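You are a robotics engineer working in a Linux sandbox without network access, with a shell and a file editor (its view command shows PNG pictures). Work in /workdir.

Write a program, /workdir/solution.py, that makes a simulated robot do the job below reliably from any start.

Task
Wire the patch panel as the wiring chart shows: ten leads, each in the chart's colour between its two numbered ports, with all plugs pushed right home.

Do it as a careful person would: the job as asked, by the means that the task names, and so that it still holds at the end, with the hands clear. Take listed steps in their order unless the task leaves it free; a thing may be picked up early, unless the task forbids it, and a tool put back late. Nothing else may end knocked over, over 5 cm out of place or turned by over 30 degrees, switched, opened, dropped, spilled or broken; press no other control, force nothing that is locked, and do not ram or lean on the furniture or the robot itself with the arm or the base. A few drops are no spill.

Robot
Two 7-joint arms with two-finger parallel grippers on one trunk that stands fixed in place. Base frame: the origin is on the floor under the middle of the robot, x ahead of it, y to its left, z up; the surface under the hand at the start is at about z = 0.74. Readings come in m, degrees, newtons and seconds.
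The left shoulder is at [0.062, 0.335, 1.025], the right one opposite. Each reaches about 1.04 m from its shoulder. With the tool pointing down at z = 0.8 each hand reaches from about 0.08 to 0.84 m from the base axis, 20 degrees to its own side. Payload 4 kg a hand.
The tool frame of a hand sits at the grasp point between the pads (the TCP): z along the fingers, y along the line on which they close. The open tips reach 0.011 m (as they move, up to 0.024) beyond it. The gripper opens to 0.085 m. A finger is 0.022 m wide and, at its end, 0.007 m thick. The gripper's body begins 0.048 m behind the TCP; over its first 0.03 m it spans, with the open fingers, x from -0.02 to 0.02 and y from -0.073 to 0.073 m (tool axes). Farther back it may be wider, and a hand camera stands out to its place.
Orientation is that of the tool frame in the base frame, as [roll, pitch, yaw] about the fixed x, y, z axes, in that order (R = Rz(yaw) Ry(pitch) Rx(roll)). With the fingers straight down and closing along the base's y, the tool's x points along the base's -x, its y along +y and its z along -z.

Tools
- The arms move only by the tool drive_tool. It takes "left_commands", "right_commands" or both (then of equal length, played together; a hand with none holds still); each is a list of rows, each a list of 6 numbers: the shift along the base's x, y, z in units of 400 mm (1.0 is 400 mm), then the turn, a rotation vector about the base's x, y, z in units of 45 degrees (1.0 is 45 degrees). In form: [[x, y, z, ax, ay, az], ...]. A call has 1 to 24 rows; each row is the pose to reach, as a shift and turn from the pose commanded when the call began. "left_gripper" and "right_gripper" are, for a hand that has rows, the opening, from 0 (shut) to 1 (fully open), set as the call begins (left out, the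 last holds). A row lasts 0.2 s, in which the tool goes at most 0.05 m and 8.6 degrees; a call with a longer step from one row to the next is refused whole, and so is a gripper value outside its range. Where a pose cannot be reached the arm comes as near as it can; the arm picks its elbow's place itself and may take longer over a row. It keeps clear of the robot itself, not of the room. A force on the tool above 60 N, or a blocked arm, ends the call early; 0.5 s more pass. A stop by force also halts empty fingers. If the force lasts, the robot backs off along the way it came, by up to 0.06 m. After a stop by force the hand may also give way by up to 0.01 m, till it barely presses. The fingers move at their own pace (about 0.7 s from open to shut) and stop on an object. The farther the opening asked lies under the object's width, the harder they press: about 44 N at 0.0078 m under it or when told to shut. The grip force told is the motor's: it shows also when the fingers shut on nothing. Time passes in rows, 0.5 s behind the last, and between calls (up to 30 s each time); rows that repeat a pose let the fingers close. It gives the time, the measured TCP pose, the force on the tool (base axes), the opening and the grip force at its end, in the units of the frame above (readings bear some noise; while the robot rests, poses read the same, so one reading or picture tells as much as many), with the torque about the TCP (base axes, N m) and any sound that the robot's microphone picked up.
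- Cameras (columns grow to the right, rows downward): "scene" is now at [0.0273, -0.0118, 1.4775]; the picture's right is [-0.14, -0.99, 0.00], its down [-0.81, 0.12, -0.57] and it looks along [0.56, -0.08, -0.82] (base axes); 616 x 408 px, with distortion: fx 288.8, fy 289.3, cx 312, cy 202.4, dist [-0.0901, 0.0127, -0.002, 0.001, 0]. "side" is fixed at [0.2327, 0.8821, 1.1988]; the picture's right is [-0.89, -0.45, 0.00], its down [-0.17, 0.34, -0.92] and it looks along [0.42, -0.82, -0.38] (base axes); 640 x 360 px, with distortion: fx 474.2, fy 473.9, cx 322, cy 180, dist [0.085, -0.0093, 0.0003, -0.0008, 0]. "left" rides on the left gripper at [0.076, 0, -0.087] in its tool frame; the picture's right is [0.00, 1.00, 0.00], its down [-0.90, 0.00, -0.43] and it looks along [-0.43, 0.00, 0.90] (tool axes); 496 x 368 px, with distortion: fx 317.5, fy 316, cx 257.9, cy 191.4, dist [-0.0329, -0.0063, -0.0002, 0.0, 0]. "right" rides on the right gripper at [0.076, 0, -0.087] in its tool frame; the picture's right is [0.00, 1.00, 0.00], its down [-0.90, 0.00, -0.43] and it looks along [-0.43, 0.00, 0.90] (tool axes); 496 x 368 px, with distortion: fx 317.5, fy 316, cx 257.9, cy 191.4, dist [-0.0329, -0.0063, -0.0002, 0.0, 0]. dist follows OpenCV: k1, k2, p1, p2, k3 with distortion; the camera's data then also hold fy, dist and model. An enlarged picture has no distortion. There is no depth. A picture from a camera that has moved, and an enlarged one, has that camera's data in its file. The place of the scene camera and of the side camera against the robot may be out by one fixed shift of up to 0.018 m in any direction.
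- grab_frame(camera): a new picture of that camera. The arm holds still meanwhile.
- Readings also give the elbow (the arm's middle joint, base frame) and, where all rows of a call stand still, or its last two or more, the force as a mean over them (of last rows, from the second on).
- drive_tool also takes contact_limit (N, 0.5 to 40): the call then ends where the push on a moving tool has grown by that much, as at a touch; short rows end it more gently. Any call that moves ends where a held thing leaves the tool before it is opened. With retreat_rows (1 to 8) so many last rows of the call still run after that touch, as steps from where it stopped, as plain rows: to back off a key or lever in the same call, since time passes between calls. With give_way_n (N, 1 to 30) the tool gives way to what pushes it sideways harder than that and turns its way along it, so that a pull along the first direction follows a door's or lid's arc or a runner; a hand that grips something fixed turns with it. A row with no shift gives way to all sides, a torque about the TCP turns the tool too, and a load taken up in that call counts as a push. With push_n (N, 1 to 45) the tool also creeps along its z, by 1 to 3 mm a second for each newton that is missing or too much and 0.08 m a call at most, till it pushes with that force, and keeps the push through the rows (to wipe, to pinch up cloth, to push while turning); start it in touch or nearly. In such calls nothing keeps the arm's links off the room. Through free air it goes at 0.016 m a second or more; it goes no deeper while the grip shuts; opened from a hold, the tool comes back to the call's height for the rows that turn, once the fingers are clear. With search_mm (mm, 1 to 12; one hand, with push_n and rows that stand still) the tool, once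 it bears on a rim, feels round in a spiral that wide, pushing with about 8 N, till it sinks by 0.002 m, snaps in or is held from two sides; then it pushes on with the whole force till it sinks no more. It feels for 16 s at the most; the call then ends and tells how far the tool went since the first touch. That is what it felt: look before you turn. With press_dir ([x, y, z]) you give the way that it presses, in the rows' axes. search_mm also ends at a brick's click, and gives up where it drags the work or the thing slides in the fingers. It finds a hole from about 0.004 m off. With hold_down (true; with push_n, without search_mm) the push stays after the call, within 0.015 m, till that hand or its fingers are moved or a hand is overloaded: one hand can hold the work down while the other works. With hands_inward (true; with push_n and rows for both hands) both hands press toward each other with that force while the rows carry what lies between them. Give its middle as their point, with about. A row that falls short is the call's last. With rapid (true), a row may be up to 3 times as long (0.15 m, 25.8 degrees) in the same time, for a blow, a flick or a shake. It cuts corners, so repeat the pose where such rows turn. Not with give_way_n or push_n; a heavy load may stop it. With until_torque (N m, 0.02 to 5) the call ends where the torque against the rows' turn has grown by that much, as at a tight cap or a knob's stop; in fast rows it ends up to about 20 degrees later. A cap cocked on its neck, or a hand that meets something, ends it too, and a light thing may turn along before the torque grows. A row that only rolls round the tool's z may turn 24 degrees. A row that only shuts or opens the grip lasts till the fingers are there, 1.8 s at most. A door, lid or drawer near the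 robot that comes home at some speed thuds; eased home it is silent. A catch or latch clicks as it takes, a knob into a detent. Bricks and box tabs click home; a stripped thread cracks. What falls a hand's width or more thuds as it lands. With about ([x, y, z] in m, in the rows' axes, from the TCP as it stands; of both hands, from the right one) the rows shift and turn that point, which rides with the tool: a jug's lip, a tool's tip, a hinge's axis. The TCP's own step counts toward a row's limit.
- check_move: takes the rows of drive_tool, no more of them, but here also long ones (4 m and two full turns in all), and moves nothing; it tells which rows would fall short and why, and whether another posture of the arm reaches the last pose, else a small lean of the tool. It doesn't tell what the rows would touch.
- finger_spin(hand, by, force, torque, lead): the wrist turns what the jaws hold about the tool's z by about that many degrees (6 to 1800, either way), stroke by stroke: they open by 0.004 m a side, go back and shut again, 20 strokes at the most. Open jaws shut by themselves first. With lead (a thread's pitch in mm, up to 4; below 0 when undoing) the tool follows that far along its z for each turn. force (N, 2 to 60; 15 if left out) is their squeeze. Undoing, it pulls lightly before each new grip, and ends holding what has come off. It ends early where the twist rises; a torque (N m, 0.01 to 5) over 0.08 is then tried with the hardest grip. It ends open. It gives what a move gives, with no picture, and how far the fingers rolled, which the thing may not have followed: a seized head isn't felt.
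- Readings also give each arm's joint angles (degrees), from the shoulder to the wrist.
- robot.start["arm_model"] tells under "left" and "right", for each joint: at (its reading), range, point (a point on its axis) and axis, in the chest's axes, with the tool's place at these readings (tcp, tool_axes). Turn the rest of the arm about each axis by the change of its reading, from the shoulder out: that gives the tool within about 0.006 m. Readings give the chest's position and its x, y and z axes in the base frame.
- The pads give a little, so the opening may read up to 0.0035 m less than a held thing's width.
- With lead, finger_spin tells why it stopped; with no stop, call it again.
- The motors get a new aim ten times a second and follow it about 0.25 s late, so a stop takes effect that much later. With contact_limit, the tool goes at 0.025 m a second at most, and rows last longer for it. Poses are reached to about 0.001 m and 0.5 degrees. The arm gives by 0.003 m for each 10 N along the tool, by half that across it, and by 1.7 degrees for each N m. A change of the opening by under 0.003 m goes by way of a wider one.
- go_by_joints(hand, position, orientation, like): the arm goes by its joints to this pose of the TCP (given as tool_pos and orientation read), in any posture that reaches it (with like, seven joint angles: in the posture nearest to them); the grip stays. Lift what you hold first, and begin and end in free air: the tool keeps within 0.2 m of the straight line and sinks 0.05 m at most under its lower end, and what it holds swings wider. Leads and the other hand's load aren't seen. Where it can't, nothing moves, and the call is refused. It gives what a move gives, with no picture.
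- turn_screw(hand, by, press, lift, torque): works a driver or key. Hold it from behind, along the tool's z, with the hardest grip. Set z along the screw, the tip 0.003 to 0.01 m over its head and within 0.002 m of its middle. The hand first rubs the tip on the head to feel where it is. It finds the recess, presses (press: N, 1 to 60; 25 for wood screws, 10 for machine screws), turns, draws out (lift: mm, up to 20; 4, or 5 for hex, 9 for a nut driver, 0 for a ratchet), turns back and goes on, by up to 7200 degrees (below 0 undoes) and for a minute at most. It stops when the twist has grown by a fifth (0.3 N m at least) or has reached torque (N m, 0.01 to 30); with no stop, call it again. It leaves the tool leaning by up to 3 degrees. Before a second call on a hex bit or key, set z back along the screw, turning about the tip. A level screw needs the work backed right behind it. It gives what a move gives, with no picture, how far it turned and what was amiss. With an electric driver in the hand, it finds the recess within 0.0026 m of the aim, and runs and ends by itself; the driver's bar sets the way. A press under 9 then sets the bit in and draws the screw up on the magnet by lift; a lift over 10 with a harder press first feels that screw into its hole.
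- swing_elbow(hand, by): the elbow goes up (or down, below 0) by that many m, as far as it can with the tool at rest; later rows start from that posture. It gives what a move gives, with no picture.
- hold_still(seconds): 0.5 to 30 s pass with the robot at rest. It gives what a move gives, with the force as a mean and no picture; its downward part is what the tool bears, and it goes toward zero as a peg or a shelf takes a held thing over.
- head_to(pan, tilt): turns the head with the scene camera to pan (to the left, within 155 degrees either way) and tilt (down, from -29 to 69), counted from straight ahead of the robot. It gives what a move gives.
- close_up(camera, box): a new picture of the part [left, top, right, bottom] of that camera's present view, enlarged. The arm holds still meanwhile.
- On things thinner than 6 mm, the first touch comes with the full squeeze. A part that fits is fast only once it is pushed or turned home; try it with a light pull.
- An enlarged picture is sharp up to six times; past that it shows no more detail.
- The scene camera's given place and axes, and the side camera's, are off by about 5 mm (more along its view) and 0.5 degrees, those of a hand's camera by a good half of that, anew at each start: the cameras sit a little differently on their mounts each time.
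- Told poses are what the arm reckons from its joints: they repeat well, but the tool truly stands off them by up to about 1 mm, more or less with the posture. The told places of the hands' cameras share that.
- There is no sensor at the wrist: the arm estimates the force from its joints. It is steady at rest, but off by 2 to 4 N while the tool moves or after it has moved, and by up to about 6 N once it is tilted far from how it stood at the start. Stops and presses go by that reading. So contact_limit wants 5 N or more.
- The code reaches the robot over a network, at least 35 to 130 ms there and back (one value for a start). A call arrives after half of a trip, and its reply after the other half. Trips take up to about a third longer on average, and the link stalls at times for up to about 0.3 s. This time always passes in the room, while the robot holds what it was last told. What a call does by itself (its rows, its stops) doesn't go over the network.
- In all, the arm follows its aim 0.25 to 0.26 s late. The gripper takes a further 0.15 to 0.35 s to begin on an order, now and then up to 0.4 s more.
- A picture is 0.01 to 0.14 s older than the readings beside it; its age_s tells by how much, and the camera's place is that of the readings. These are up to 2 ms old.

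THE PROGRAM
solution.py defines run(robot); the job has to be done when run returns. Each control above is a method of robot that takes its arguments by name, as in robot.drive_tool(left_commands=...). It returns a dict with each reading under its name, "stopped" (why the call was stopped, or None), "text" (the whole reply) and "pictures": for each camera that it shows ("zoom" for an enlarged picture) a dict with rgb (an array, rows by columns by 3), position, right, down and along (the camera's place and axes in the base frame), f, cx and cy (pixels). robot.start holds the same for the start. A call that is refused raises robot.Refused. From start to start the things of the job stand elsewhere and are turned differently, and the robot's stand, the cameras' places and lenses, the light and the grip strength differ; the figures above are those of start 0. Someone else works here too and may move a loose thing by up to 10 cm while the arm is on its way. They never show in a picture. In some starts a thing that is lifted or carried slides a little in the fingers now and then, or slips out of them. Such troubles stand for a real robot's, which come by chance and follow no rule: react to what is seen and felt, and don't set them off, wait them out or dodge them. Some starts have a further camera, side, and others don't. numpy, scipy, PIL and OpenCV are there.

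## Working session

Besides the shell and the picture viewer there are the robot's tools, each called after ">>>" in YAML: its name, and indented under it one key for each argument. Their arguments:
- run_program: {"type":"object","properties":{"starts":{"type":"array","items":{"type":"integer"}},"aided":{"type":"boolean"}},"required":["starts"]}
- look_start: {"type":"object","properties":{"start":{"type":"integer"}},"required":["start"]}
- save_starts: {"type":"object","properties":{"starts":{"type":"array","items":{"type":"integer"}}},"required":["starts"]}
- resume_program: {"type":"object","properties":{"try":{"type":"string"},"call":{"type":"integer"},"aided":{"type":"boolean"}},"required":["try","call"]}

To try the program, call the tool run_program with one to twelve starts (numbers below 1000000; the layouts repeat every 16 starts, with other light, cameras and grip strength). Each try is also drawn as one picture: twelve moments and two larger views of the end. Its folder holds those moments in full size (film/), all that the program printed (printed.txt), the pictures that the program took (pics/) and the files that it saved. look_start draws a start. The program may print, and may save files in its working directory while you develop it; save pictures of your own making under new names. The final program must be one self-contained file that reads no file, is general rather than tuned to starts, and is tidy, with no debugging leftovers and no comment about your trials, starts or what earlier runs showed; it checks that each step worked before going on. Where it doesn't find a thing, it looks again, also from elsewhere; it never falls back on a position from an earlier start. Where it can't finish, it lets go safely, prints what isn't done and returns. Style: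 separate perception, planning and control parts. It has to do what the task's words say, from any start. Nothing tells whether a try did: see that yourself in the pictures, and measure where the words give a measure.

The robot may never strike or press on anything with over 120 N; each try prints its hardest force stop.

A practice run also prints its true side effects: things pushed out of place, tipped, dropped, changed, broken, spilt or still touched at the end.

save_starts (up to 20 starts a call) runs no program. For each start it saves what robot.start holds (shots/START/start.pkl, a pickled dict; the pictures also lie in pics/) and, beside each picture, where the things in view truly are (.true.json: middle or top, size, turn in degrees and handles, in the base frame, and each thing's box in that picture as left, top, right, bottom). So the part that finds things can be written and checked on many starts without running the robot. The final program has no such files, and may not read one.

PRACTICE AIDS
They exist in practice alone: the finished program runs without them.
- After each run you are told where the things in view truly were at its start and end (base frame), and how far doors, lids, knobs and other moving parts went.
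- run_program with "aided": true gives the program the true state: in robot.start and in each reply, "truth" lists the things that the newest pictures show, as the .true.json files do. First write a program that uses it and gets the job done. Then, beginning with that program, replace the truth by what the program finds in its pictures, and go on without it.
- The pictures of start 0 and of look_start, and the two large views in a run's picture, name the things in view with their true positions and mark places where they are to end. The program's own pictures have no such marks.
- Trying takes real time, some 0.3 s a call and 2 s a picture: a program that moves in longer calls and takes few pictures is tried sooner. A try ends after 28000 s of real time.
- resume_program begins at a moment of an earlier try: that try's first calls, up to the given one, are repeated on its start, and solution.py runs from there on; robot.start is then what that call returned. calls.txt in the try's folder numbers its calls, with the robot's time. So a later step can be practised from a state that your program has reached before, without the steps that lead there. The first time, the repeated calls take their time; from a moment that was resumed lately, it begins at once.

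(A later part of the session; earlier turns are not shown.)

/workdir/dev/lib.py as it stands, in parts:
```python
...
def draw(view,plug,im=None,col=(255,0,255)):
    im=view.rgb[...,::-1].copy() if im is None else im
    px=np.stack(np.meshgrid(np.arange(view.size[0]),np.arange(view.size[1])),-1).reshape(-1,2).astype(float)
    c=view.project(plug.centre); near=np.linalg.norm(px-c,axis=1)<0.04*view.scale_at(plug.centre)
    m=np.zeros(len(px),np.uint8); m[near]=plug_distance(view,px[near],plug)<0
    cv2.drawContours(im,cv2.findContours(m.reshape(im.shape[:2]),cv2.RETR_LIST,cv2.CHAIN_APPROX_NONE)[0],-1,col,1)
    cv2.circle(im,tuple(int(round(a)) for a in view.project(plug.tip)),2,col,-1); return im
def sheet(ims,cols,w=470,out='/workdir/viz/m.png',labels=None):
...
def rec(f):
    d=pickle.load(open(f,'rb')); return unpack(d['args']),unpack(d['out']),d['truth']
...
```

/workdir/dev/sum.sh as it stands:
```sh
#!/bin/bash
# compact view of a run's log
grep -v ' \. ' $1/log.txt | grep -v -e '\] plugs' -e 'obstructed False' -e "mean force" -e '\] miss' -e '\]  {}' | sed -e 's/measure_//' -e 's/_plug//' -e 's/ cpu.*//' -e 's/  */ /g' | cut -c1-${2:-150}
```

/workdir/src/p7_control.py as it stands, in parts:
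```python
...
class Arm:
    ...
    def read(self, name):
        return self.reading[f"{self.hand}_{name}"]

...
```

```bash
cd /workdir; cat src/p1_head.py; cat dev/wrap.py; cat dev/land.py; cat dev/lib.py
```

```text
"""Wire the patch panel as its wiring chart shows.

The program has three parts.
  Perception: finds the panel, reads the chart, calibrates the hand cameras on the sockets,
              and measures plugs on the table, in the fingers and in their sockets.
  Planning:   orders the links and chooses views, grasps, arm postures and carrying paths.
  Control:    moves the arms, checks every step and repeats the steps that failed.

Lengths are in metres and angles in degrees, in the robot's base frame.
"""
from contextlib import suppress
from dataclasses import dataclass
from itertools import product

import cv2
import numpy as np
from scipy.optimize import least_squares
from scipy.spatial.transform import Rotation

UP = np.array([0.0, 0.0, 1.0])
SIDES = {"left": 1, "right": -1}
TABLE_Z = 0.74

# The panel: two rows of ports, numbered from the robot's left.
FIXTURE, TESTER = 0, 1
ROW_NAMES = ("FIXTURE", "TESTER")
PORTS = 12
LEADS = 10
PORT_PITCH = 0.032
ROW_GAP = 0.09
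SOCKET_RADIUS = 0.007
PANEL_DEPTH, PANEL_WIDTH, PANEL_HEIGHT = 0.16, 0.41, 0.045
CHART_LEAN = 75.0

# A plug: pin, body and strain relief, and the cable behind them.
PIN_LENGTH, PIN_RADIUS = 0.014, 0.002
BODY_LENGTH, BODY_RADIUS, RIM_RADIUS = 0.028, 0.006, 0.0054
RELIEF_LENGTH, RELIEF_RADII = 0.010, (0.0042, 0.003)
CABLE_LENGTH = 0.25

# The gripper, in its tool frame.
FULL_OPENING = 0.085
FINGER_REACH, FINGER_WIDTH, FINGER_THICKNESS = 0.0235, 0.022, 0.007
CAMERA_PLACE = np.array([0.076, 0.0, -0.087])
CAMERA_TILT = 25.5

# Lead colours as chroma: log(red / green), log(blue / green). Black is told by its darkness.
CHROMA = {"red": (0.90, -0.14), "green": (-0.70, -0.44), "blue": (-0.42, 0.55), "yellow": (0.13, -1.15)}
COLOURS = (*CHROMA, "black")


# ======================================================================================
# Geometry
# ======================================================================================

def unit(vector):
    return np.asarray(vector, float) / np.linalg.norm(vector)


def heading(azimuth, pitch=0.0):
    """The direction with this azimuth that points down by `pitch`."""
    azimuth, pitch = np.radians(azimuth), np.radians(pitch)
    return np.array([np.cos(azimuth) * np.cos(pitch), np.sin(azimuth) * np.cos(pitch), -np.sin(pitch)])


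def wrapped(angle):
    return (angle + 180.0) % 360.0 - 180.0


def ramp(value, low, high):
    return np.clip((value - low) / (high - low), 0.0, 1.0)


def turn(axis, angle):
    return Rotation.from_rotvec(np.asarray(axis, float) * angle, degrees=True).as_matrix()


def tool_frame(azimuth, pitch, bank=0.0):
    """Tool axes with the fingers along heading(azimuth, pitch), closing on a level line.

    Below a pitch of 90 the camera is on the hand's lower side. `bank` rolls the whole hand
    about the level direction of that azimuth."""
    z, x = heading(azimuth, pitch), heading(azimuth, pitch + 90.0)
    return turn(heading(azimuth), bank) @ np.column_stack([x, np.cross(z, x), z])


@dataclass
class Panel:
    """The middle of the panel's top face, and its turn."""
    centre: np.ndarray
    yaw: float

    @property
    def table_z(self):
        return self.centre[2] - PANEL_HEIGHT

    def point(self, ahead, left, up=0.0):
        return self.centre + heading(self.yaw) * ahead + heading(self.yaw + 90.0) * left + UP * up

    def local(self, points):
        return (np.asarray(points) - self.centre) @ turn(UP, self.yaw)

    def socket(self, row, port):
        return self.point((row - 0.5) * ROW_GAP, ((PORTS + 1) / 2 - port) * PORT_PITCH)

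    def sockets(self):
        return np.array([self.socket(row, port) for row in (FIXTURE, TESTER) for port in range(1, PORTS + 1)])

    def covers(self, points, margin=0.0):
        local = np.abs(self.local(points))
        return (local[..., 0] < PANEL_DEPTH / 2 + margin) & (local[..., 1] < PANEL_WIDTH / 2 + margin)

    def ground_z(self, point):
        """The height of the surface under a point."""
        return self.centre[2] if self.covers(point) else self.table_z


@dataclass
class Plug:
    """The middle of a plug's body and the direction in which its pin points."""
    colour: str
    centre: np.ndarray
    axis: np.ndarray
    score: float = 0.0

    @property
    def face(self):
        return self.centre + self.axis * BODY_LENGTH / 2

    @property
    def rear(self):
        return self.centre - self.axis * BODY_LENGTH / 2

    @property
    def neck(self):
        """Where the cable of a hanging lead has bent away from the plug."""
        return self.rear - self.axis * 3 * RELIEF_LENGTH

    @property
    def tip(self):
        return self.face + self.axis * PIN_LENGTH

    @property
    def azimuth(self):
        return np.degrees(np.arctan2(self.axis[1], self.axis[0]))

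    @property
    def pitch(self):
        return np.degrees(np.arcsin(-self.axis[2]))

    def lowest(self):
        """The height of its lowest point."""
        ends = self.centre[2] - abs(self.axis[2]) * BODY_LENGTH / 2
        return min(ends - BODY_RADIUS * np.hypot(*self.axis[:2]), self.tip[2] - PIN_RADIUS / 2)

    def moved(self, position, axes):
        return Plug(self.colour, position + axes @ self.centre, axes @ self.axis, self.score)

    def seen_from(self, position, axes):
        return self.moved(-axes.T @ position, axes.T)


@dataclass(frozen=True)
class Link:
    """One line of the chart: its colour and its port in each row."""
    colour: str
    ports: tuple

    @property
    def places(self):
        """Its two sockets, by row and port."""
        return list(enumerate(self.ports))

    def __str__(self):
        return f"{self.colour} lead, TESTER {self.ports[TESTER]} to FIXTURE {self.ports[FIXTURE]}"




# ---------------- development wrapper (never part of the final file) ----------------
import os, pickle, json, time as _time, glob as _glob
np.set_printoptions(precision=4, suppress=True, linewidth=200)
_cfg = json.loads('''@CFG@''')
_log = open('log.txt', 'a', buffering=1)
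_st = dict(n=0, t=0.0, pic=0, truth=None)
def note(*a): print(f"[{_st['n']} {_st['t']:.0f}s]", *a, file=_log)
_print = print
def print(*a, **k):
    _print(*a, **k)
    if 'file' not in k: note('PRINT', *a)
class _Proxy:
    def __init__(s, r): s._r = r; s.start = r.start; s.Refused = r.Refused
    def __getattr__(s, name):
        f = getattr(s._r, name)
        def call(**k):
            try: r = f(**k)
            except s.Refused as e:
                _st['n'] += _cfg.get('count_refused', 0); note('REFUSED', name, str(e)[:300]); raise
            _st['n'] += 1; _st['t'] = r.get('time', _st['t'])
            if r.get('truth'): _st['truth'] = r['truth']
            ex = {a: b for a, b in r.items() if not (a.startswith(('left_', 'right_')) or a in ('text', 'time', 'truth', 'pictures', 'chest position', 'chest axes', 'head pan, tilt') or 'joints allow' in a or a.startswith('stopped in') or b is None)}
            h = k.get('hand') or ('left' if 'left_commands' in k else 'right' if 'right_commands' in k else None)
            if h:
                opt = {a: b for a, b in k.items() if a in ('contact_limit', 'search_mm', 'push_n', h + '_gripper')}
                note('  .', name[:5], h[0], r[h + '_tool_pos'], 'F', r[h + '_wrist_force'], 'w', r[h + '_width'], 'q', np.round(r[h + '_joint angles']).astype(int).tolist(), opt or '', str(ex or '').replace("the force on the tool changed by as much as was asked; the commanded pose now lies on the row's line, as far along as the tool got", 'LIMIT'))
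            for p in (r.get('pictures') or {}).values(): p['n'] = _st['n']
            return r
        return call
def _pack(v):
    if isinstance(v, View):
        p = {k: x for k, x in v.picture.items() if k != 'rgb'}; p['png'] = cv2.imencode('.png', v.rgb)[1]
        return ('VIEW', p, v.origin, v.axes)
    if isinstance(v, (Plug, Panel, Grasp)): return (type(v).__name__, {k: _pack(x) for k, x in v.__dict__.items()})
    if isinstance(v, (list, tuple)): return [_pack(x) for x in v]
    return v
def _spy(name, show):
    f = globals()[name]
    def g(*a):
        t = _time.process_time(); r = f(*a)
        pickle.dump(dict(args=_pack(a), out=_pack(r), truth=_st['truth']), open(f"{_st['n']:04d}_{name}.pkl", 'wb'))
        note(name, show(r, *a), f'cpu {_time.process_time() - t:.1f}'); return r
    globals()[name] = g
def _truth(p):
    c = [np.array(t['centre']) for t in _st['truth'] or [] if t['name'] == p.colour + ' plug']
    c = [x for x in c if np.linalg.norm(x - p.centre) < 0.015]
    return f'truth-est {(c[0] - p.centre - p.axis * 0.002) * 1000}' if c else ''
def _held(r, view, pose, e):
    n = np.cross([0, 1, 0], e.axis); d = (r.tip - e.tip) * 1000
    return f'{r.colour} score {r.score:.2f} dtip ax {d @ e.axis:.1f} n {d @ n:.1f} y {d[1]:.1f} rot {np.degrees(np.arcsin(r.axis @ n)):.1f} ' + _truth(r.moved(*pose))
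_spy('measure_lying_plug', lambda r, *a: f'{r.colour} {r.centre} az {r.azimuth:.0f} pitch {r.pitch:.0f} low {(r.lowest() - a[2].table_z) * 1000:.1f} score {r.score:.2f} ' + _truth(r))
_spy('measure_held_plug', _held)
_spy('seating_gap', lambda r, v, c, s: f'{c} {None if r is None else round(r * 1000, 1)} ' + _truth(Plug(c, s + UP * 0.014, -UP)))
_ob = obstructed
def obstructed(v, g):
    r = _ob(v, g); note('obstructed', r); return r
_tm = TableMap.plugs
def _plugs(s, c):
    r = _tm(s, c); note('plugs', c, [(p.centre[:2].round(3).tolist(), round(p.azimuth), round(p.score, 2)) for p in r]); return r
TableMap.plugs = _plugs
_wire = Job.wire
class _Done(BaseException): pass
def _wire2(s, arm, link):
    if s.is_done(link): return
    st = dict(links=[(l.colour, l.ports) for l in s.links], seats={k: v.__dict__ for k, v in s.seats.items()}, n=_st['n'], rough=(s.panel.centre, s.panel.yaw),
              extra={k: v for k, v in s.__dict__.items() if k in ('head',)},
              arms={h: dict(k=a.kinematics.__dict__, lens=a.lens.picture, trim=a.trim, panel=(a.panel.centre, a.panel.yaw)) for h, a in s.arms.items()})
    pickle.dump(st, open(f"ck_{_st['n']:04d}.pkl", 'wb'))
    note('=== WIRE', arm.hand, link, 'checkpoint', _st['n'])
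    if _st.get('count', 0) >= _cfg.get('links', 99): raise _Done()
    _st['count'] = _st.get('count', 0) + 1
    _wire(s, arm, link)
    if _cfg.get('scene'):
        sc = View(s.robot.grab_frame(camera='scene')['pictures']['scene'])
        close_up(s.robot, 'scene', sc.project(arm.panel.point(-0.02, 0, 0.02)), sc.size, 3.0)
Job.wire = _wire2
_cal = Job.calibrate
def _cal2(s, arm):
    _cal(s, arm); note('calibrated', arm.hand, arm.panel, arm.trim * 1000)
Job.calibrate = _cal2
_fault = dict(kind=None, count=0, rng=None)
_move = Arm.move
def _move2(s, *poses, **k):
    if _fault['kind'] == 'drop' and s.held is not None:
        _fault['count'] -= 1
        if _fault['count'] < 0:
            _fault['kind'] = None
            rows = rows_through(s.aim, list(poses), k.get('step', 0.03)); cut = _fault['rng'].integers(1, len(rows) + 1)
            _move(s, *rows[:cut], rest=0)
            import traceback
            note('FAULT drop in', [f.name for f in traceback.extract_stack()][-4:-1], 'at', s.pose[0])
            s.drive([s.aim] * 3, 0.03); s.drive([s.aim], 0.0)
            s.robot.grab_frame(camera='scene')
            raise Setback('the arm was stopped (injected drop)')
    return _move(s, *poses, **k)
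Arm.move = _move2
_tfe = Job.take_free_end
def _tfe2(s, *a):
    if _fault['kind'] == 'anew':
        _fault['count'] -= 1
        if _fault['count'] < 0: _fault['kind'] = None
        note('FAULT anew'); return False
    return _tfe(s, *a)
Job.take_free_end = _tfe2
_wire3 = Job.wire
def _wire4(s, arm, link):
    r = _fault['rng']; _fault['kind'] = None
    if not s.is_done(link) and r.random() < _cfg.get('faults', 0):
        _fault['kind'] = r.choice(_cfg.get('kinds', ['drop', 'drop', 'drop', 'anew']))
        _fault['count'] = r.integers(0, 8) if _fault['kind'] == 'drop' else r.integers(0, 3)
    _wire3(s, arm, link)
Job.wire = _wire4
_flp = Job.find_loose_plug
def _flp2(s, arm, colour):
    r = _flp(s, s.other(arm) if _cfg.get('swap') and s.zone == 'side' and not s.tried else arm, colour)
    note('found by', r[0].hand, 'zone', s.zone, 'local', r[0].panel.local(r[1].centre), 'az', round(r[1].azimuth)); return r
Job.find_loose_plug = _flp2
_grip = Job.grip
def _grip2(s, arm, g):
    note('grip', arm.hand, 'inserts', g.inserts, 'slant', round(slant_of(g.held)), 'bank', round(np.degrees(np.arcsin(g.pose[1][2, 1])))); _grip(s, arm, g)
Job.grip = _grip2
_settle = Arm.settle
def _settle2(s):
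    if not _cfg.get('swing'): return _settle(s)
    t0 = _st['t']; out = []
    for wait in (0, 0, 0, 1.2, 0, 0, 1.5, 0, 0):
        if wait: s.robot.hold_still(seconds=wait)
        r = s.robot.grab_frame(camera='scene')
        c = [np.array(t['centre']) for t in r.get('truth') or [] if t['name'] == s.held.colour + ' plug']
        c = [x for x in c if 0.755 < x[2] < 0.95 and np.linalg.norm((x - s.pose[0])[:2]) < 0.16 and abs(x[2] - 0.797) > 0.0005]
        if not c: break
        out.append(f"{_st['t'] - t0:.1f}s {((c[0] - s.held.moved(*s.pose).neck) * 1000).round().astype(int).tolist()}")
    note('swing', *out)
    if not out: _settle(s)
Arm.settle = _settle2
def run(robot):
    _fault['rng'] = np.random.default_rng(int(sum(p['rgb'].sum() for p in (robot.start.get('pictures') or {}).values())) + _cfg.get('seed', 0))
    robot = _Proxy(robot)
    if _cfg.get('resume'):
        st = pickle.load(open(_cfg['resume'], 'rb')); _st['n'] = st['n']
        job = Job.__new__(Job); job.robot = robot; job.links = [Link(*l) for l in st['links']]; job.seats = {k: Seat(**v) for k, v in st['seats'].items()}; job.troubles = (Setback, robot.Refused); job.arms = {}
        job.__dict__.update(st.get('extra', {})); job.panel = Panel(*st.get('rough', st['arms']['left']['panel'])); job.prepare = lambda: None
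        for h, d in st['arms'].items():
            a = Arm.__new__(Arm); a.robot, a.hand, a.side, a.reading, a.held, a.snapped = robot, h, SIDES[h], robot.start, None, False; a.let_go = None
            a.kinematics = Kinematics.__new__(Kinematics); a.kinematics.__dict__.update(d['k'])
            a.aim = a.pose if 'left_tool_pos' in robot.start else None; a.lens, a.trim, a.panel = View(d['lens']), d['trim'], Panel(*d['panel']); job.arms[h] = a
        if 'left_tool_pos' not in robot.start:
            r = robot.hold_still(seconds=0.5)
            for a in job.arms.values(): a.reading = r; a.aim = a.pose
    else:
        job = Job(robot)
    try: job.run()
    except _Done: pass
    _print('end', _st['t'], 'calls', _st['n'], 'filled', len(job.seats))
exec(open('/workdir/dev/lib.py').read())
import re
rows=[]
for R in sys.argv[1:]:
    txt=open(R+'/log.txt').read().split('\n')
    link=None; entered=False
    for l in txt:
        m=re.search(r'=== WIRE (\w+) (\w+) lead, TESTER (\d+)',l)
        if m: link=m.groups(); entered=False
        if 'entered 1' in l: entered=True
        m=re.match(r'\[(\d+) .*measure_lying_plug',l)
        if m and entered:
            a,o,_=rec(f'{R}/{int(m.group(1)):04d}_measure_lying_plug.pkl'); P=a[2]; side=SIDES[link[0]]
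            s=P.local(P.socket(TESTER,int(link[2]))); c=P.local(o.centre); t=P.local(o.tip)
            rows.append((int(link[2]),R[-2:],c[0],(c[1]-s[1])*side,c[2]+0.045,wrapped(o.azimuth-P.yaw)*side,o.pitch,o.score,t[0])); entered=False
for r in sorted(rows): print('T%-2d %s ahead %.3f out %.3f h %.3f az %4.0f pitch %3.0f sc %.2f tip %.3f'%r)
import sys,pickle,time,glob,os,json,numpy as np
for _f in sorted(glob.glob('/workdir/src/p[1-8]_*.py')): exec(compile(open(_f).read(),_f,'exec'))
np.set_printoptions(precision=4,suppress=True,linewidth=200)
def L(f):
    p=pickle.load(open(f,'rb'))
    if isinstance(p,dict) and 'png' in p: p['rgb']=cv2.imdecode(p.pop('png'),1)
    return p
def draw(view,plug,im=None,col=(255,0,255)):
    im=view.rgb[...,::-1].copy() if im is None else im
    px=np.stack(np.meshgrid(np.arange(view.size[0]),np.arange(view.size[1])),-1).reshape(-1,2).astype(float)
    c=view.project(plug.centre); near=np.linalg.norm(px-c,axis=1)<0.04*view.scale_at(plug.centre)
    m=np.zeros(len(px),np.uint8); m[near]=plug_distance(view,px[near],plug)<0
    cv2.drawContours(im,cv2.findContours(m.reshape(im.shape[:2]),cv2.RETR_LIST,cv2.CHAIN_APPROX_NONE)[0],-1,col,1)
    cv2.circle(im,tuple(int(round(a)) for a in view.project(plug.tip)),2,col,-1); return im
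def sheet(ims,cols,w=470,out='/workdir/viz/m.png',labels=None):
    o=[]
    for i,im in enumerate(ims):
        h=int(w*0.745); s=min(w/im.shape[1],h/im.shape[0])
        im=cv2.resize(im.astype(np.uint8),(int(im.shape[1]*s),int(im.shape[0]*s)),interpolation=cv2.INTER_AREA)
        c=np.zeros((h,w,3),np.uint8); c[:im.shape[0],:im.shape[1]]=im
        if labels: cv2.putText(c,str(labels[i]),(4,14),0,0.45,(255,0,255),1)
        o.append(c)
    while len(o)%cols: o.append(np.zeros_like(o[0]))
    cv2.imwrite(out,np.vstack([np.hstack(o[i:i+cols]) for i in range(0,len(o),cols)]))
def unpack(v):
    if isinstance(v,tuple) and len(v) and isinstance(v[0],str):
        if v[0]=='VIEW':
            p=dict(v[1]); p['rgb']=cv2.imdecode(p.pop('png'),1); w=View(p); w.origin,w.axes=v[2],v[3]; return w
        return globals()[v[0]](**{k:unpack(x) for k,x in v[1].items()})
    if isinstance(v,list): return [unpack(x) for x in v]
    return v
def rec(f):
    d=pickle.load(open(f,'rb')); return unpack(d['args']),unpack(d['out']),d['truth']
def pic(f):
    p=json.load(open(f[:-4]+'.json')); p['rgb']=cv2.imread(f)[...,::-1].copy(); return p
```

```bash
cd /workdir; for s in 209 219 218; do echo "##### $s"; dev/sum.sh runs/023_start$s 170 | awk '/WIRE right yellow/{f=1} /WIRE left/{if(f&&c++>=0)exit} f' | head -40; done
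```

```text
##### 209
[490 857s] === WIRE right yellow lead, TESTER 12 to FIXTURE 12 checkpoint 490
[507 883s] lying yellow [ 0.4502 -0.3323 0.746 ] az -178 pitch 0 low -0.1 score 0.88 truth-est [0.7599 0.4165 0.0492]
[507 883s] found by right zone side local [-0.1288 -0.4621 -0.0391] az -178
[507 883s] grip right inserts True slant 60 bank 0
[517 905s] held yellow score 2.68 dtip ax 0.5 n -0.9 y -0.0 rot 0.3 truth-est [-0.0324 0.1393 0.6132]
[519 909s] entered 1 12 [ 0.2 -0. -5.3]
[524 915s] seating_gap yellow 0.6 truth-est [-0.445 -0.156 -0.0198]
[533 928s] lying yellow [ 0.4311 -0.0788 0.7525] az -160 pitch 26 low -0.7 score 0.88 truth-est [0.5991 0.3681 0.4133]
[533 928s] obstructed True
[533 928s] grip right inserts False slant 64 bank 0
[548 947s] lying yellow [ 0.4394 -0.1046 0.7535] az -130 pitch 27 low -0.1 score 0.87 truth-est [-0.2153 0.952 -0.5649]
[548 947s] obstructed True
[548 947s] grip right inserts False slant 63 bank 0
[563 966s] lying yellow [ 0.4379 -0.1011 0.7533] az -131 pitch 27 low -0.2 score 0.87 truth-est [ 0.2993 0.4247 -0.4384]
[563 966s] obstructed True
[563 966s] grip right inserts False slant 63 bank 0
[572 980s] PRINT yellow lead, TESTER 12 to FIXTURE 12: the free plug cannot be taken where it lies, so the lead is laid anew
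[576 989s] seating_gap yellow 0.2 truth-est [-0.445 -0.156 -0.0198]
[586 1011s] held yellow score 2.61 dtip ax 0.4 n -0.6 y -0.1 rot 0.2 truth-est [ 0.3184 1.2474 -0.1341]
[588 1015s] entered 1 12 [-0.4 -0.2 -5.3]
[593 1020s] seating_gap yellow 0.5 truth-est [-0.445 -0.156 -0.0198]
[602 1036s] lying yellow [ 0.4276 -0.076 0.7522] az -155 pitch 24 low -0.3 score 0.88 truth-est [ 0.0288 0.7555 -0.4227]
[602 1036s] obstructed True
[602 1036s] grip right inserts False slant 66 bank 0
[617 1055s] lying yellow [ 0.4359 -0.1004 0.7514] az -124 pitch 23 low -0.7 score 0.86 truth-est [0.1545 0.9279 0.4372]
[617 1055s] obstructed True
[617 1055s] grip right inserts False slant 67 bank 0
[632 1074s] lying yellow [ 0.436 -0.1002 0.7529] az -125 pitch 25 low 0.0 score 0.87 truth-est [ 0.0366 0.7035 -1.0355]
[632 1074s] obstructed True
[632 1074s] grip right inserts False slant 65 bank 0
[641 1086s] PRINT yellow lead, TESTER 12 to FIXTURE 12: the free plug cannot be taken where it lies, so the lead is laid anew
[645 1096s] seating_gap yellow 0.3 truth-est [-0.445 -0.156 -0.0198]
[655 1118s] held yellow score 2.64 dtip ax 0.2 n -0.3 y 0.2 rot 0.0 truth-est [0.0786 0.739 0.3374]
[657 1122s] entered 1 12 [ 0. -0.2 -4.5]
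[662 1127s] seating_gap yellow 0.2 truth-est [-0.445 -0.156 -0.0198]
[671 1143s] lying yellow [ 0.4325 -0.1117 0.7502] az -165 pitch 20 low -0.5 score 0.88 truth-est [0.3456 0.1853 0.4504]
[671 1143s] obstructed True
[671 1143s] grip right inserts False slant 70 bank 0
[686 1163s] lying yellow [ 0.4361 -0.099 0.7517] az -122 pitch 23 low -0.4 score 0.87 truth-est [0.8339 1.5637 0.067 ]
[686 1163s] obstructed True
##### 219
[475 823s] === WIRE right yellow lead, TESTER 12 to FIXTURE 12 checkpoint 475
[492 851s] lying yellow [ 0.3652 -0.4666 0.7451] az -169 pitch -0 low -0.9 score 0.88 truth-est [0.7471 0.9572 0.8623]
[492 851s] found by right zone side local [-0.1127 -0.4962 -0.0399] az -169
[492 851s] grip right inserts True slant 60 bank 0
[502 871s] held yellow score 2.64 dtip ax 0.4 n -0.5 y -0.0 rot 0.4 truth-est [-0.0556 0.3301 2.1117]
[504 875s] entered 1 12 [ 0.4 0.4 -5.7]
[509 880s] seating_gap yellow 0.1 truth-est [-0.2 0.5226 -0.0337]
[518 892s] lying yellow [ 0.3417 -0.193 0.7543] az -148 pitch 30 low -0.9 score 0.88 truth-est [0.7803 0.8968 0.7566]
[518 892s] obstructed True
[518 892s] grip right inserts False slant 60 bank 0
[533 910s] lying yellow [ 0.3369 -0.198 0.7509] az -121 pitch 23 low -0.9 score 0.87 truth-est [0.0571 0.5856 0.8392]
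[533 910s] obstructed True
[533 910s] grip right inserts False slant 67 bank 0
[548 928s] lying yellow [ 0.3374 -0.1987 0.7523] az -121 pitch 24 low -0.3 score 0.87 truth-est [ 0.5116 0.2843 -0.45 ]
[548 928s] obstructed True
[548 928s] grip right inserts False slant 66 bank 0
[557 940s] PRINT yellow lead, TESTER 12 to FIXTURE 12: the free plug cannot be taken where it lies, so the lead is laid anew
[561 950s] seating_gap yellow 0.1 truth-est [-0.2 0.5226 -0.0337]
[571 972s] held yellow score 2.59 dtip ax 0.4 n -0.6 y 0.3 rot 0.5 truth-est [-0.0693 1.6452 -0.1995]
[573 976s] entered 1 12 [-0.3 -0.6 -5.6]
[578 981s] seating_gap yellow 0.0 truth-est [-0.2 0.5226 -0.0337]
[587 996s] lying yellow [ 0.3212 -0.162 0.752 ] az -166 pitch 25 low -0.8 score 0.88 truth-est [0.5286 0.4085 0.8684]
[587 996s] obstructed True
[587 996s] grip right inserts False slant 65 bank 0
[602 1014s] lying yellow [ 0.3365 -0.1982 0.7518] az -122 pitch 23 low -0.4 score 0.87 truth-est [0.4256 0.804 0.0396]
[602 1014s] obstructed True
[602 1014s] grip right inserts False slant 67 bank 0
[617 1032s] lying yellow [ 0.3372 -0.1982 0.7507] az -120 pitch 21 low -0.4 score 0.87 truth-est [0.732 0.7858 0.0363]
[617 1032s] obstructed True
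[617 1032s] grip right inserts False slant 69 bank 0
[626 1044s] PRINT yellow lead, TESTER 12 to FIXTURE 12: the free plug cannot be taken where it lies, so the lead is laid anew
[630 1054s] seating_gap yellow 0.1 truth-est [-0.2 0.5226 -0.0337]
[640 1076s] held yellow score 2.64 dtip ax 0.4 n -2.2 y -0.3 rot -2.2 truth-est [ 0.3977 1.6314 -0.0709]
[642 1080s] entered 1 12 [-0.4 -0.6 -6. ]
[647 1085s] seating_gap yellow 0.1 truth-est [-0.2 0.5226 -0.0337]
[656 1100s] lying yellow [ 0.331 -0.2084 0.7512] az -166 pitch 22 low -0.1 score 0.88 truth-est [ 0.8092 0.8817 -0.4859]
[656 1100s] obstructed True
[656 1100s] grip right inserts False slant 68 bank 0
[671 1120s] lying yellow [ 0.3365 -0.1978 0.751 ] az -120 pitch 22 low -0.4 score 0.87 truth-est [ 0.4298 0.4031 -0.2778]
[671 1120s] obstructed True
##### 218
[472 812s] === WIRE right yellow lead, TESTER 12 to FIXTURE 12 checkpoint 472
[488 836s] lying yellow [ 0.5445 -0.2664 0.7451] az 178 pitch -0 low -1.4 score 0.87 
[488 836s] found by right zone side local [-0.0837 -0.3968 -0.0404] az 178
[488 836s] grip right inserts True slant 60 bank 0
[498 858s] held yellow score 2.71 dtip ax 0.4 n -0.5 y 0.4 rot 0.5 
[500 862s] entered 1 12 [ 0.5 -0.2 -5.2]
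[505 867s] seating_gap yellow 0.0 
[514 880s] lying yellow [ 0.4879 -0.0774 0.7548] az -154 pitch 29 low -0.5 score 0.88 
[514 880s] obstructed True
[514 880s] grip right inserts False slant 61 bank 0
[529 899s] lying yellow [ 0.4912 -0.1032 0.7539] az -131 pitch 27 low -0.5 score 0.86 
[529 899s] obstructed True
[529 899s] grip right inserts False slant 63 bank 0
[544 917s] lying yellow [ 0.49 -0.1019 0.7529] az -129 pitch 26 low -0.8 score 0.86 
[544 917s] obstructed True
[544 917s] grip right inserts False slant 64 bank 0
[553 929s] PRINT yellow lead, TESTER 12 to FIXTURE 12: the free plug cannot be taken where it lies, so the lead is laid anew
[557 938s] seating_gap yellow 0.0 
[567 960s] held yellow score 2.63 dtip ax 0.2 n -1.4 y 0.8 rot -1.5 
[569 964s] entered 1 12 [ 0.2 -0.1 -4.8]
[574 969s] seating_gap yellow 0.0 
[583 983s] lying yellow [ 0.4767 -0.0808 0.7525] az -156 pitch 24 low -0.6 score 0.87 
[583 983s] obstructed True
[583 983s] grip right inserts False slant 66 bank 0
[598 1001s] lying yellow [ 0.4863 -0.0988 0.7525] az -127 pitch 24 low -0.3 score 0.86 
[598 1001s] obstructed True
[598 1001s] grip right inserts False slant 66 bank 0
[613 1018s] lying yellow [ 0.4862 -0.0991 0.7513] az -125 pitch 22 low -0.6 score 0.86 
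[613 1018s] obstructed True
[613 1018s] grip right inserts False slant 68 bank 0
[616 1024s] PRINT yellow lead, TESTER 12 to FIXTURE 12: the fingers did not get down to the plug
[625 1031s] lying yellow [ 0.4865 -0.099 0.7516] az -125 pitch 22 low -0.5 score 0.86 
[625 1031s] obstructed True
[625 1031s] grip right inserts False slant 68 bank 0
[628 1036s] PRINT yellow lead, TESTER 12 to FIXTURE 12: the fingers did not get down to the plug
[637 1044s] lying yellow [ 0.4866 -0.099 0.7516] az -125 pitch 22 low -0.5 score 0.86 
[637 1044s] PRINT yellow lead, TESTER 12 to FIXTURE 12: the free plug cannot be taken where it lies, so the lead is laid anew
[641 1055s] seating_gap yellow 0.0 
[651 1077s] held yellow score 2.62 dtip ax 0.2 n -0.2 y 0.6 rot 0.5 
[653 1081s] entered 1 12 [ 0.3 -0.2 -4.8]
```

```bash
cd /workdir; diff <(cat /tmp/src_v5/p*.py) <(cat src/p*.py); grep -h swing runs/023_start*/log.txt | cut -c1-230 | head -20
```

```text
134a135,139
>     def neck(self):
>         """Where the cable of a hanging lead has bent away from the plug."""
>         return self.rear - self.axis * 3 * RELIEF_LENGTH
> 
>     @property
831c836
< def moving_grasps(plug, depth, side):
---
> def moving_grasps(plug, depth, azimuths):
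835c840
<     for bank, azimuth, pitch in product((0.0, 12.0, -12.0), azimuths_along(plug, side), (90.0, 78.0, 102.0, 66.0, 114.0)):
---
>     for bank, azimuth, pitch in product((0.0, 12.0, -12.0), azimuths, (90.0, 78.0, 102.0, 66.0, 114.0)):
878a884
>         up = 0.275 + (axes @ (held.tip - held.neck))[2]
881c887
<                    holding(held, panel.point(STRIP, left + shift, 0.245), axes)]
---
>                    holding(held, panel.point(STRIP, left + shift, up), axes)]
950c956
<     """Ways to lay a hanging lead straight along the front of the panel, where either hand can take it."""
---
>     """Ways to draw a hanging lead straight along the front of the panel, with the held plug's pin leading."""
952,955c958,961
<     final = facing * slant_of(held) - 90.0
<     stations = ((-0.14, 0.235, 30.0), (-0.05, 0.195, 25.0), (0.03, 0.12, 12.0 + final / 2), (0.11, 0.02, final),
<                 (0.145, BODY_RADIUS - PANEL_HEIGHT + 0.004, final))
<     for shift in (0.0, 0.05, 0.1, 0.15, 0.2):
---
>     level = slant_of(held) % 180.0
>     stations = ((-0.21, 0.26), (-0.14, 0.22), (-0.05, 0.18), (0.04, 0.105), (0.085, 0.015),
>                 (0.10, BODY_RADIUS - PANEL_HEIGHT + 0.001))
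>     for shift, lean in product((0.0, 0.05, 0.1, 0.15, 0.2), (135.0, 115.0)):
957,959c963,965
<         for along, up, lean in stations:
<             axes = tool_frame(panel.yaw + 90.0 * side, 90.0 + lean * facing)
<             poses.append((panel.point(STRIP, side * (along * facing + shift), up) - axes @ held.centre, axes))
---
>         for (along, up), share in zip(stations, (1.0, 0.9, 0.7, 0.35, 0.0, 0.0)):
>             axes = tool_frame(panel.yaw + 90.0 * side, level + (lean - level) * share)
>             poses.append((panel.point(STRIP, side * (along * facing + shift), up) - axes @ held.neck, axes))
1003a1010
>         self.let_go = None        # where it last let go of a loose plug
1093a1101,1104
>     def settle(self):
>         """Lets a hanging lead stop swinging."""
>         self.reading = self.robot.hold_still(seconds=4.0)
> 
1113c1124,1125
<         self.held = None
---
>         if self.held is not None:
>             self.let_go, self.held = self.held.moved(*self.pose).centre, None
1274a1287,1289
>         """Low for the plug that is best to take.
> 
>         A cable keeps a kink behind a plug that has been held, and that plug would land badly as the free end."""
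1277c1292,1295
<         return 0.4 * self.tries_at(plug, 0.03) + 0.7 * wrist_turn + crowding - plug.score
---
>         held_before = twist(plug.azimuth, arm.side) < 120.0 and any(
>             each.let_go is not None and np.linalg.norm((plug.centre - each.let_go)[:2]) < 0.04
>             for each in self.arms.values())
>         return 0.4 * self.tries_at(plug, 0.03) + 0.7 * wrist_turn + crowding - 0.6 * held_before - plug.score
1357c1375,1376
<         arm.move(path[0], rest=4)
---
>         arm.move(path[0], rest=0)
>         arm.settle()
1359c1378
<         self.put_down(arm, raised(path[-1], -0.003))
---
>         self.put_down(arm, path[-1])
1382,1383c1401,1404
<     def choose_grasp(self, arm, plug, views, can_carry):
<         """The grasp for inserting if there is room for it, or else one for shifting the plug; None if neither."""
---
>     def choose_grasp(self, arm, plug, views, can_carry, handing_over=False):
>         """The grasp for inserting if there is room for it, or else one for shifting the plug; None if neither.
> 
>         To hand a lead over, the hand faces the cable: it can then put the plug down pointing to the other arm."""
1390c1411
<         if not crowded and tries < 2 and possible(grasp):
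---
>         if not handing_over and not crowded and tries < 2 and possible(grasp):
1393c1414,1415
<         return next(filter(possible, moving_grasps(plug, depth, arm.side)), None)
---
>         azimuths = (plug.azimuth + 180.0, plug.azimuth) if handing_over else azimuths_along(plug, arm.side)
>         return next(filter(possible, moving_grasps(plug, depth, azimuths)), None)
1399c1421,1422
<             grasp = self.choose_grasp(holder, plug, views, lambda grasp: self.lift_path(holder, grasp.pose, grasp.held))
---
>             grasp = self.choose_grasp(holder, plug, views, lambda grasp: self.lift_path(holder, grasp.pose, grasp.held),
>                                       handing_over=holder is not arm)
1403c1426
<             if holder is arm and grasp.inserts:
---
>             if grasp.inserts:
[57 126s] swing 0.0s [-10, -12, -251] 0.0s [-9, -12, -251] 0.0s [-8, -11, -251] 2.4s [-5, -7, -251] 2.4s [-5, -7, -251] 2.4s [-5, -7, -251] 5.0s [-5, -7, -251] 5.0s [-5, -7, -251] 5.0s [-5, -7, -251]
[137 270s] swing
[228 422s] swing 0.0s [5, 8, -250] 0.0s [4, 8, -250] 0.0s [4, 8, -250] 2.4s [0, 6, -251] 2.4s [0, 6, -251] 2.4s [0, 6, -251] 5.0s [0, 6, -251] 5.0s [0, 6, -251] 5.0s [0, 6, -251]
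[332 590s] swing 0.0s [-16, -8, -250] 0.0s [-15, -7, -250] 0.0s [-13, -6, -250] 2.3s [-6, 4, -250] 2.3s [-6, 4, -250] 2.3s [-6, 4, -250] 5.0s [-6, 4, -250] 5.0s [-6, 4, -250] 5.0s [-6, 4, -250]
[412 731s] swing
[583 1011s] swing
[705 1215s] swing 0.0s [1, -12, -250] 0.0s [0, -10, -250] 0.0s [-1, -9, -250] 2.6s [-2, -6, -250] 2.6s [-2, -6, -250] 2.6s [-2, -6, -250] 5.2s [-2, -6, -250] 5.2s [-2, -6, -250] 5.2s [-2, -6, -250]
[864 1472s] swing 0.0s [8, -10, -251] 0.0s [7, -10, -251] 0.0s [6, -9, -251] 2.2s [1, -7, -251] 2.2s [1, -7, -251] 2.2s [1, -7, -251] 4.7s [1, -7, -251] 4.7s [1, -7, -251] 4.7s [1, -7, -251]
[56 126s] swing 0.0s [3, -18, -251] 0.0s [2, -17, -251] 0.0s [2, -16, -251] 2.2s [-2, -9, -251] 2.2s [-2, -9, -251] 2.2s [-2, -9, -251] 4.7s [-2, -9, -251] 4.7s [-2, -9, -251] 4.7s [-2, -9, -251]
[137 270s] swing
[229 422s] swing 0.0s [8, 11, -251] 0.0s [7, 11, -251] 0.0s [6, 10, -251] 2.2s [2, 8, -252] 2.2s [2, 8, -252] 2.2s [2, 8, -252] 4.7s [2, 8, -252] 4.7s [2, 8, -252] 4.7s [2, 8, -252]
[333 593s] swing 0.0s [5, 21, -249] 0.0s [4, 20, -250] 0.0s [4, 19, -250] 2.2s [-1, 11, -250] 2.2s [-1, 11, -250] 2.2s [-1, 11, -250] 4.8s [-1, 11, -250] 4.8s [-1, 11, -250] 4.8s [-1, 11, -250]
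[428 753s] swing
[1192 1967s] swing
[1329 2217s] swing
[1483 2464s] swing 0.0s [2, -9, -251] 0.0s [2, -8, -251] 0.0s [1, -8, -251] 2.3s [0, -8, -251] 2.3s [0, -8, -251] 2.3s [0, -8, -251] 4.8s [0, -8, -251] 4.8s [0, -8, -251] 4.8s [0, -8, -251]
[57 127s] swing 0.0s [4, -16, -251] 0.0s [4, -15, -251] 0.0s [3, -14, -251] 2.4s [-1, -9, -251] 2.4s [-1, -9, -251] 2.4s [-1, -9, -251] 5.0s [-1, -9, -251] 5.0s [-1, -9, -251] 5.0s [-1, -9, -251]
[138 279s] swing
[230 434s] swing 0.0s [6, 14, -250] 0.0s [5, 13, -251] 0.0s [4, 12, -251] 2.3s [0, 8, -251] 2.3s [0, 8, -251] 2.3s [0, 8, -251] 4.9s [0, 8, -251] 4.9s [0, 8, -251] 4.9s [0, 8, -251]
[334 606s] swing 0.0s [5, 20, -249] 0.0s [4, 19, -249] 0.0s [4, 18, -250] 2.3s [-1, 10, -250] 2.3s [-1, 10, -250] 2.3s [-1, 10, -250] 4.9s [-1, 10, -250] 4.9s [-1, 10, -250] 4.9s [-1, 10, -250]
```

```bash
cd /workdir; cat > /tmp/a.py <<'E'
exec(open('/workdir/dev/lib.py').read())
ims=[];lab=[]
for R,ns in (('023_start209',(533,548)),('023_start219',(518,533)),('023_start218',(514,529))):
    for n in ns:
        a,o,_=rec(f'runs/{R}/{n:04d}_measure_lying_plug.pkl')
        ims.append(draw(a[0][0],o)); lab.append(f'{R} {n}')
sheet(ims,2,w=520,labels=lab)
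E
python3 /tmp/a.py; ls runs/023_start209 | head -5; ls runs/023_start209/pics | wc -l; cat dev/pics.py; grep -n "def obstructed" -A28 src/p3_plugs.py
```

```text
0036_measure_lying_plug.pkl
0073_measure_lying_plug.pkl
0083_measure_held_plug.pkl
0091_seating_gap.pkl
0100_measure_lying_plug.pkl
668
exec(open('/workdir/dev/lib.py').read())
R,a,b=sys.argv[1],int(sys.argv[2]),int(sys.argv[3]); cols=int(sys.argv[4]) if len(sys.argv)>4 else 4
fs=[f for f in sorted(glob.glob(R+'/pics/*.png')) if a<=int(os.path.basename(f).split('_')[0])<=b]
sheet([cv2.imread(f) for f in fs],cols,min(496,1900//cols),labels=[os.path.basename(f) for f in fs]); print(len(fs))
187:def obstructed(views, grasp):
188-    """Whether a cable or another plug lies where the fingers would come down."""
189-    points = grasp.footprint()
190-    blocked = np.ones(len(points), bool)
191-    for view in views:
192-        rgb = view.sample(points[None])[0]
193-        clutter = np.max([colour_mask(rgb, colour, view.ground)[0] for colour in COLOURS], axis=0) > 0.6
194-        blocked &= clutter & (plug_distance(view, view.project(points), grasp.plug) > 0.0015)
195-    return blocked.sum() > 4
196-
197-
198-def find_rim(view, colour, centre, axis, radius, dark_inside, reach):
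199-    """Finds the near side of a round edge, up to `reach` sideways and up or down from where it is expected.
200-
201-    The edge belongs to a plug of this colour or to its socket; other leads that cross it are left out.
202-    Returns the pixel of the circle's middle, and the edge's contrast."""
203-    towards = unit(np.cross(axis, np.cross(view.origin - centre, axis)))
204-    angles = np.radians(np.linspace(-65.0, 65.0, 27))
205-    spokes = np.outer(np.cos(angles), towards) + np.outer(np.sin(angles), np.cross(axis, towards))
206-    scale = view.scale_at(centre)
207-    value = view.rgb.min(-1) if dark_inside else view.rgb.max(-1)
208-    light = np.log(cv2.GaussianBlur(value.astype(np.float32), (0, 0), 0.00012 * scale) + 8.0)
209-    others = np.max([colour_mask(view.rgb, other, view.ground) for other in CHROMA if other != colour], axis=0)
210-    light[cv2.GaussianBlur(others, (0, 0), 0.0004 * scale) > 0.2] = np.nan
211-    shifts = np.stack(np.meshgrid(*(np.arange(-span, span, 0.0001) for span in reach)), -1).reshape(-1, 1, 2) * scale
212-    inner, outer = (cv2.remap(light, (view.project(centre + spokes * (radius + gap)) + shifts).astype(np.float32),
213-                              None, cv2.INTER_LINEAR, borderMode=cv2.BORDER_REPLICATE) for gap in (-0.0003, 0.0003))
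214-    contrast = np.nan_to_num(np.arcsinh((outer - inner if dark_inside else inner - outer) / 0.1)).mean(1)
215-    return view.project(centre) + shifts[contrast.argmax(), 0], contrast.max()
```

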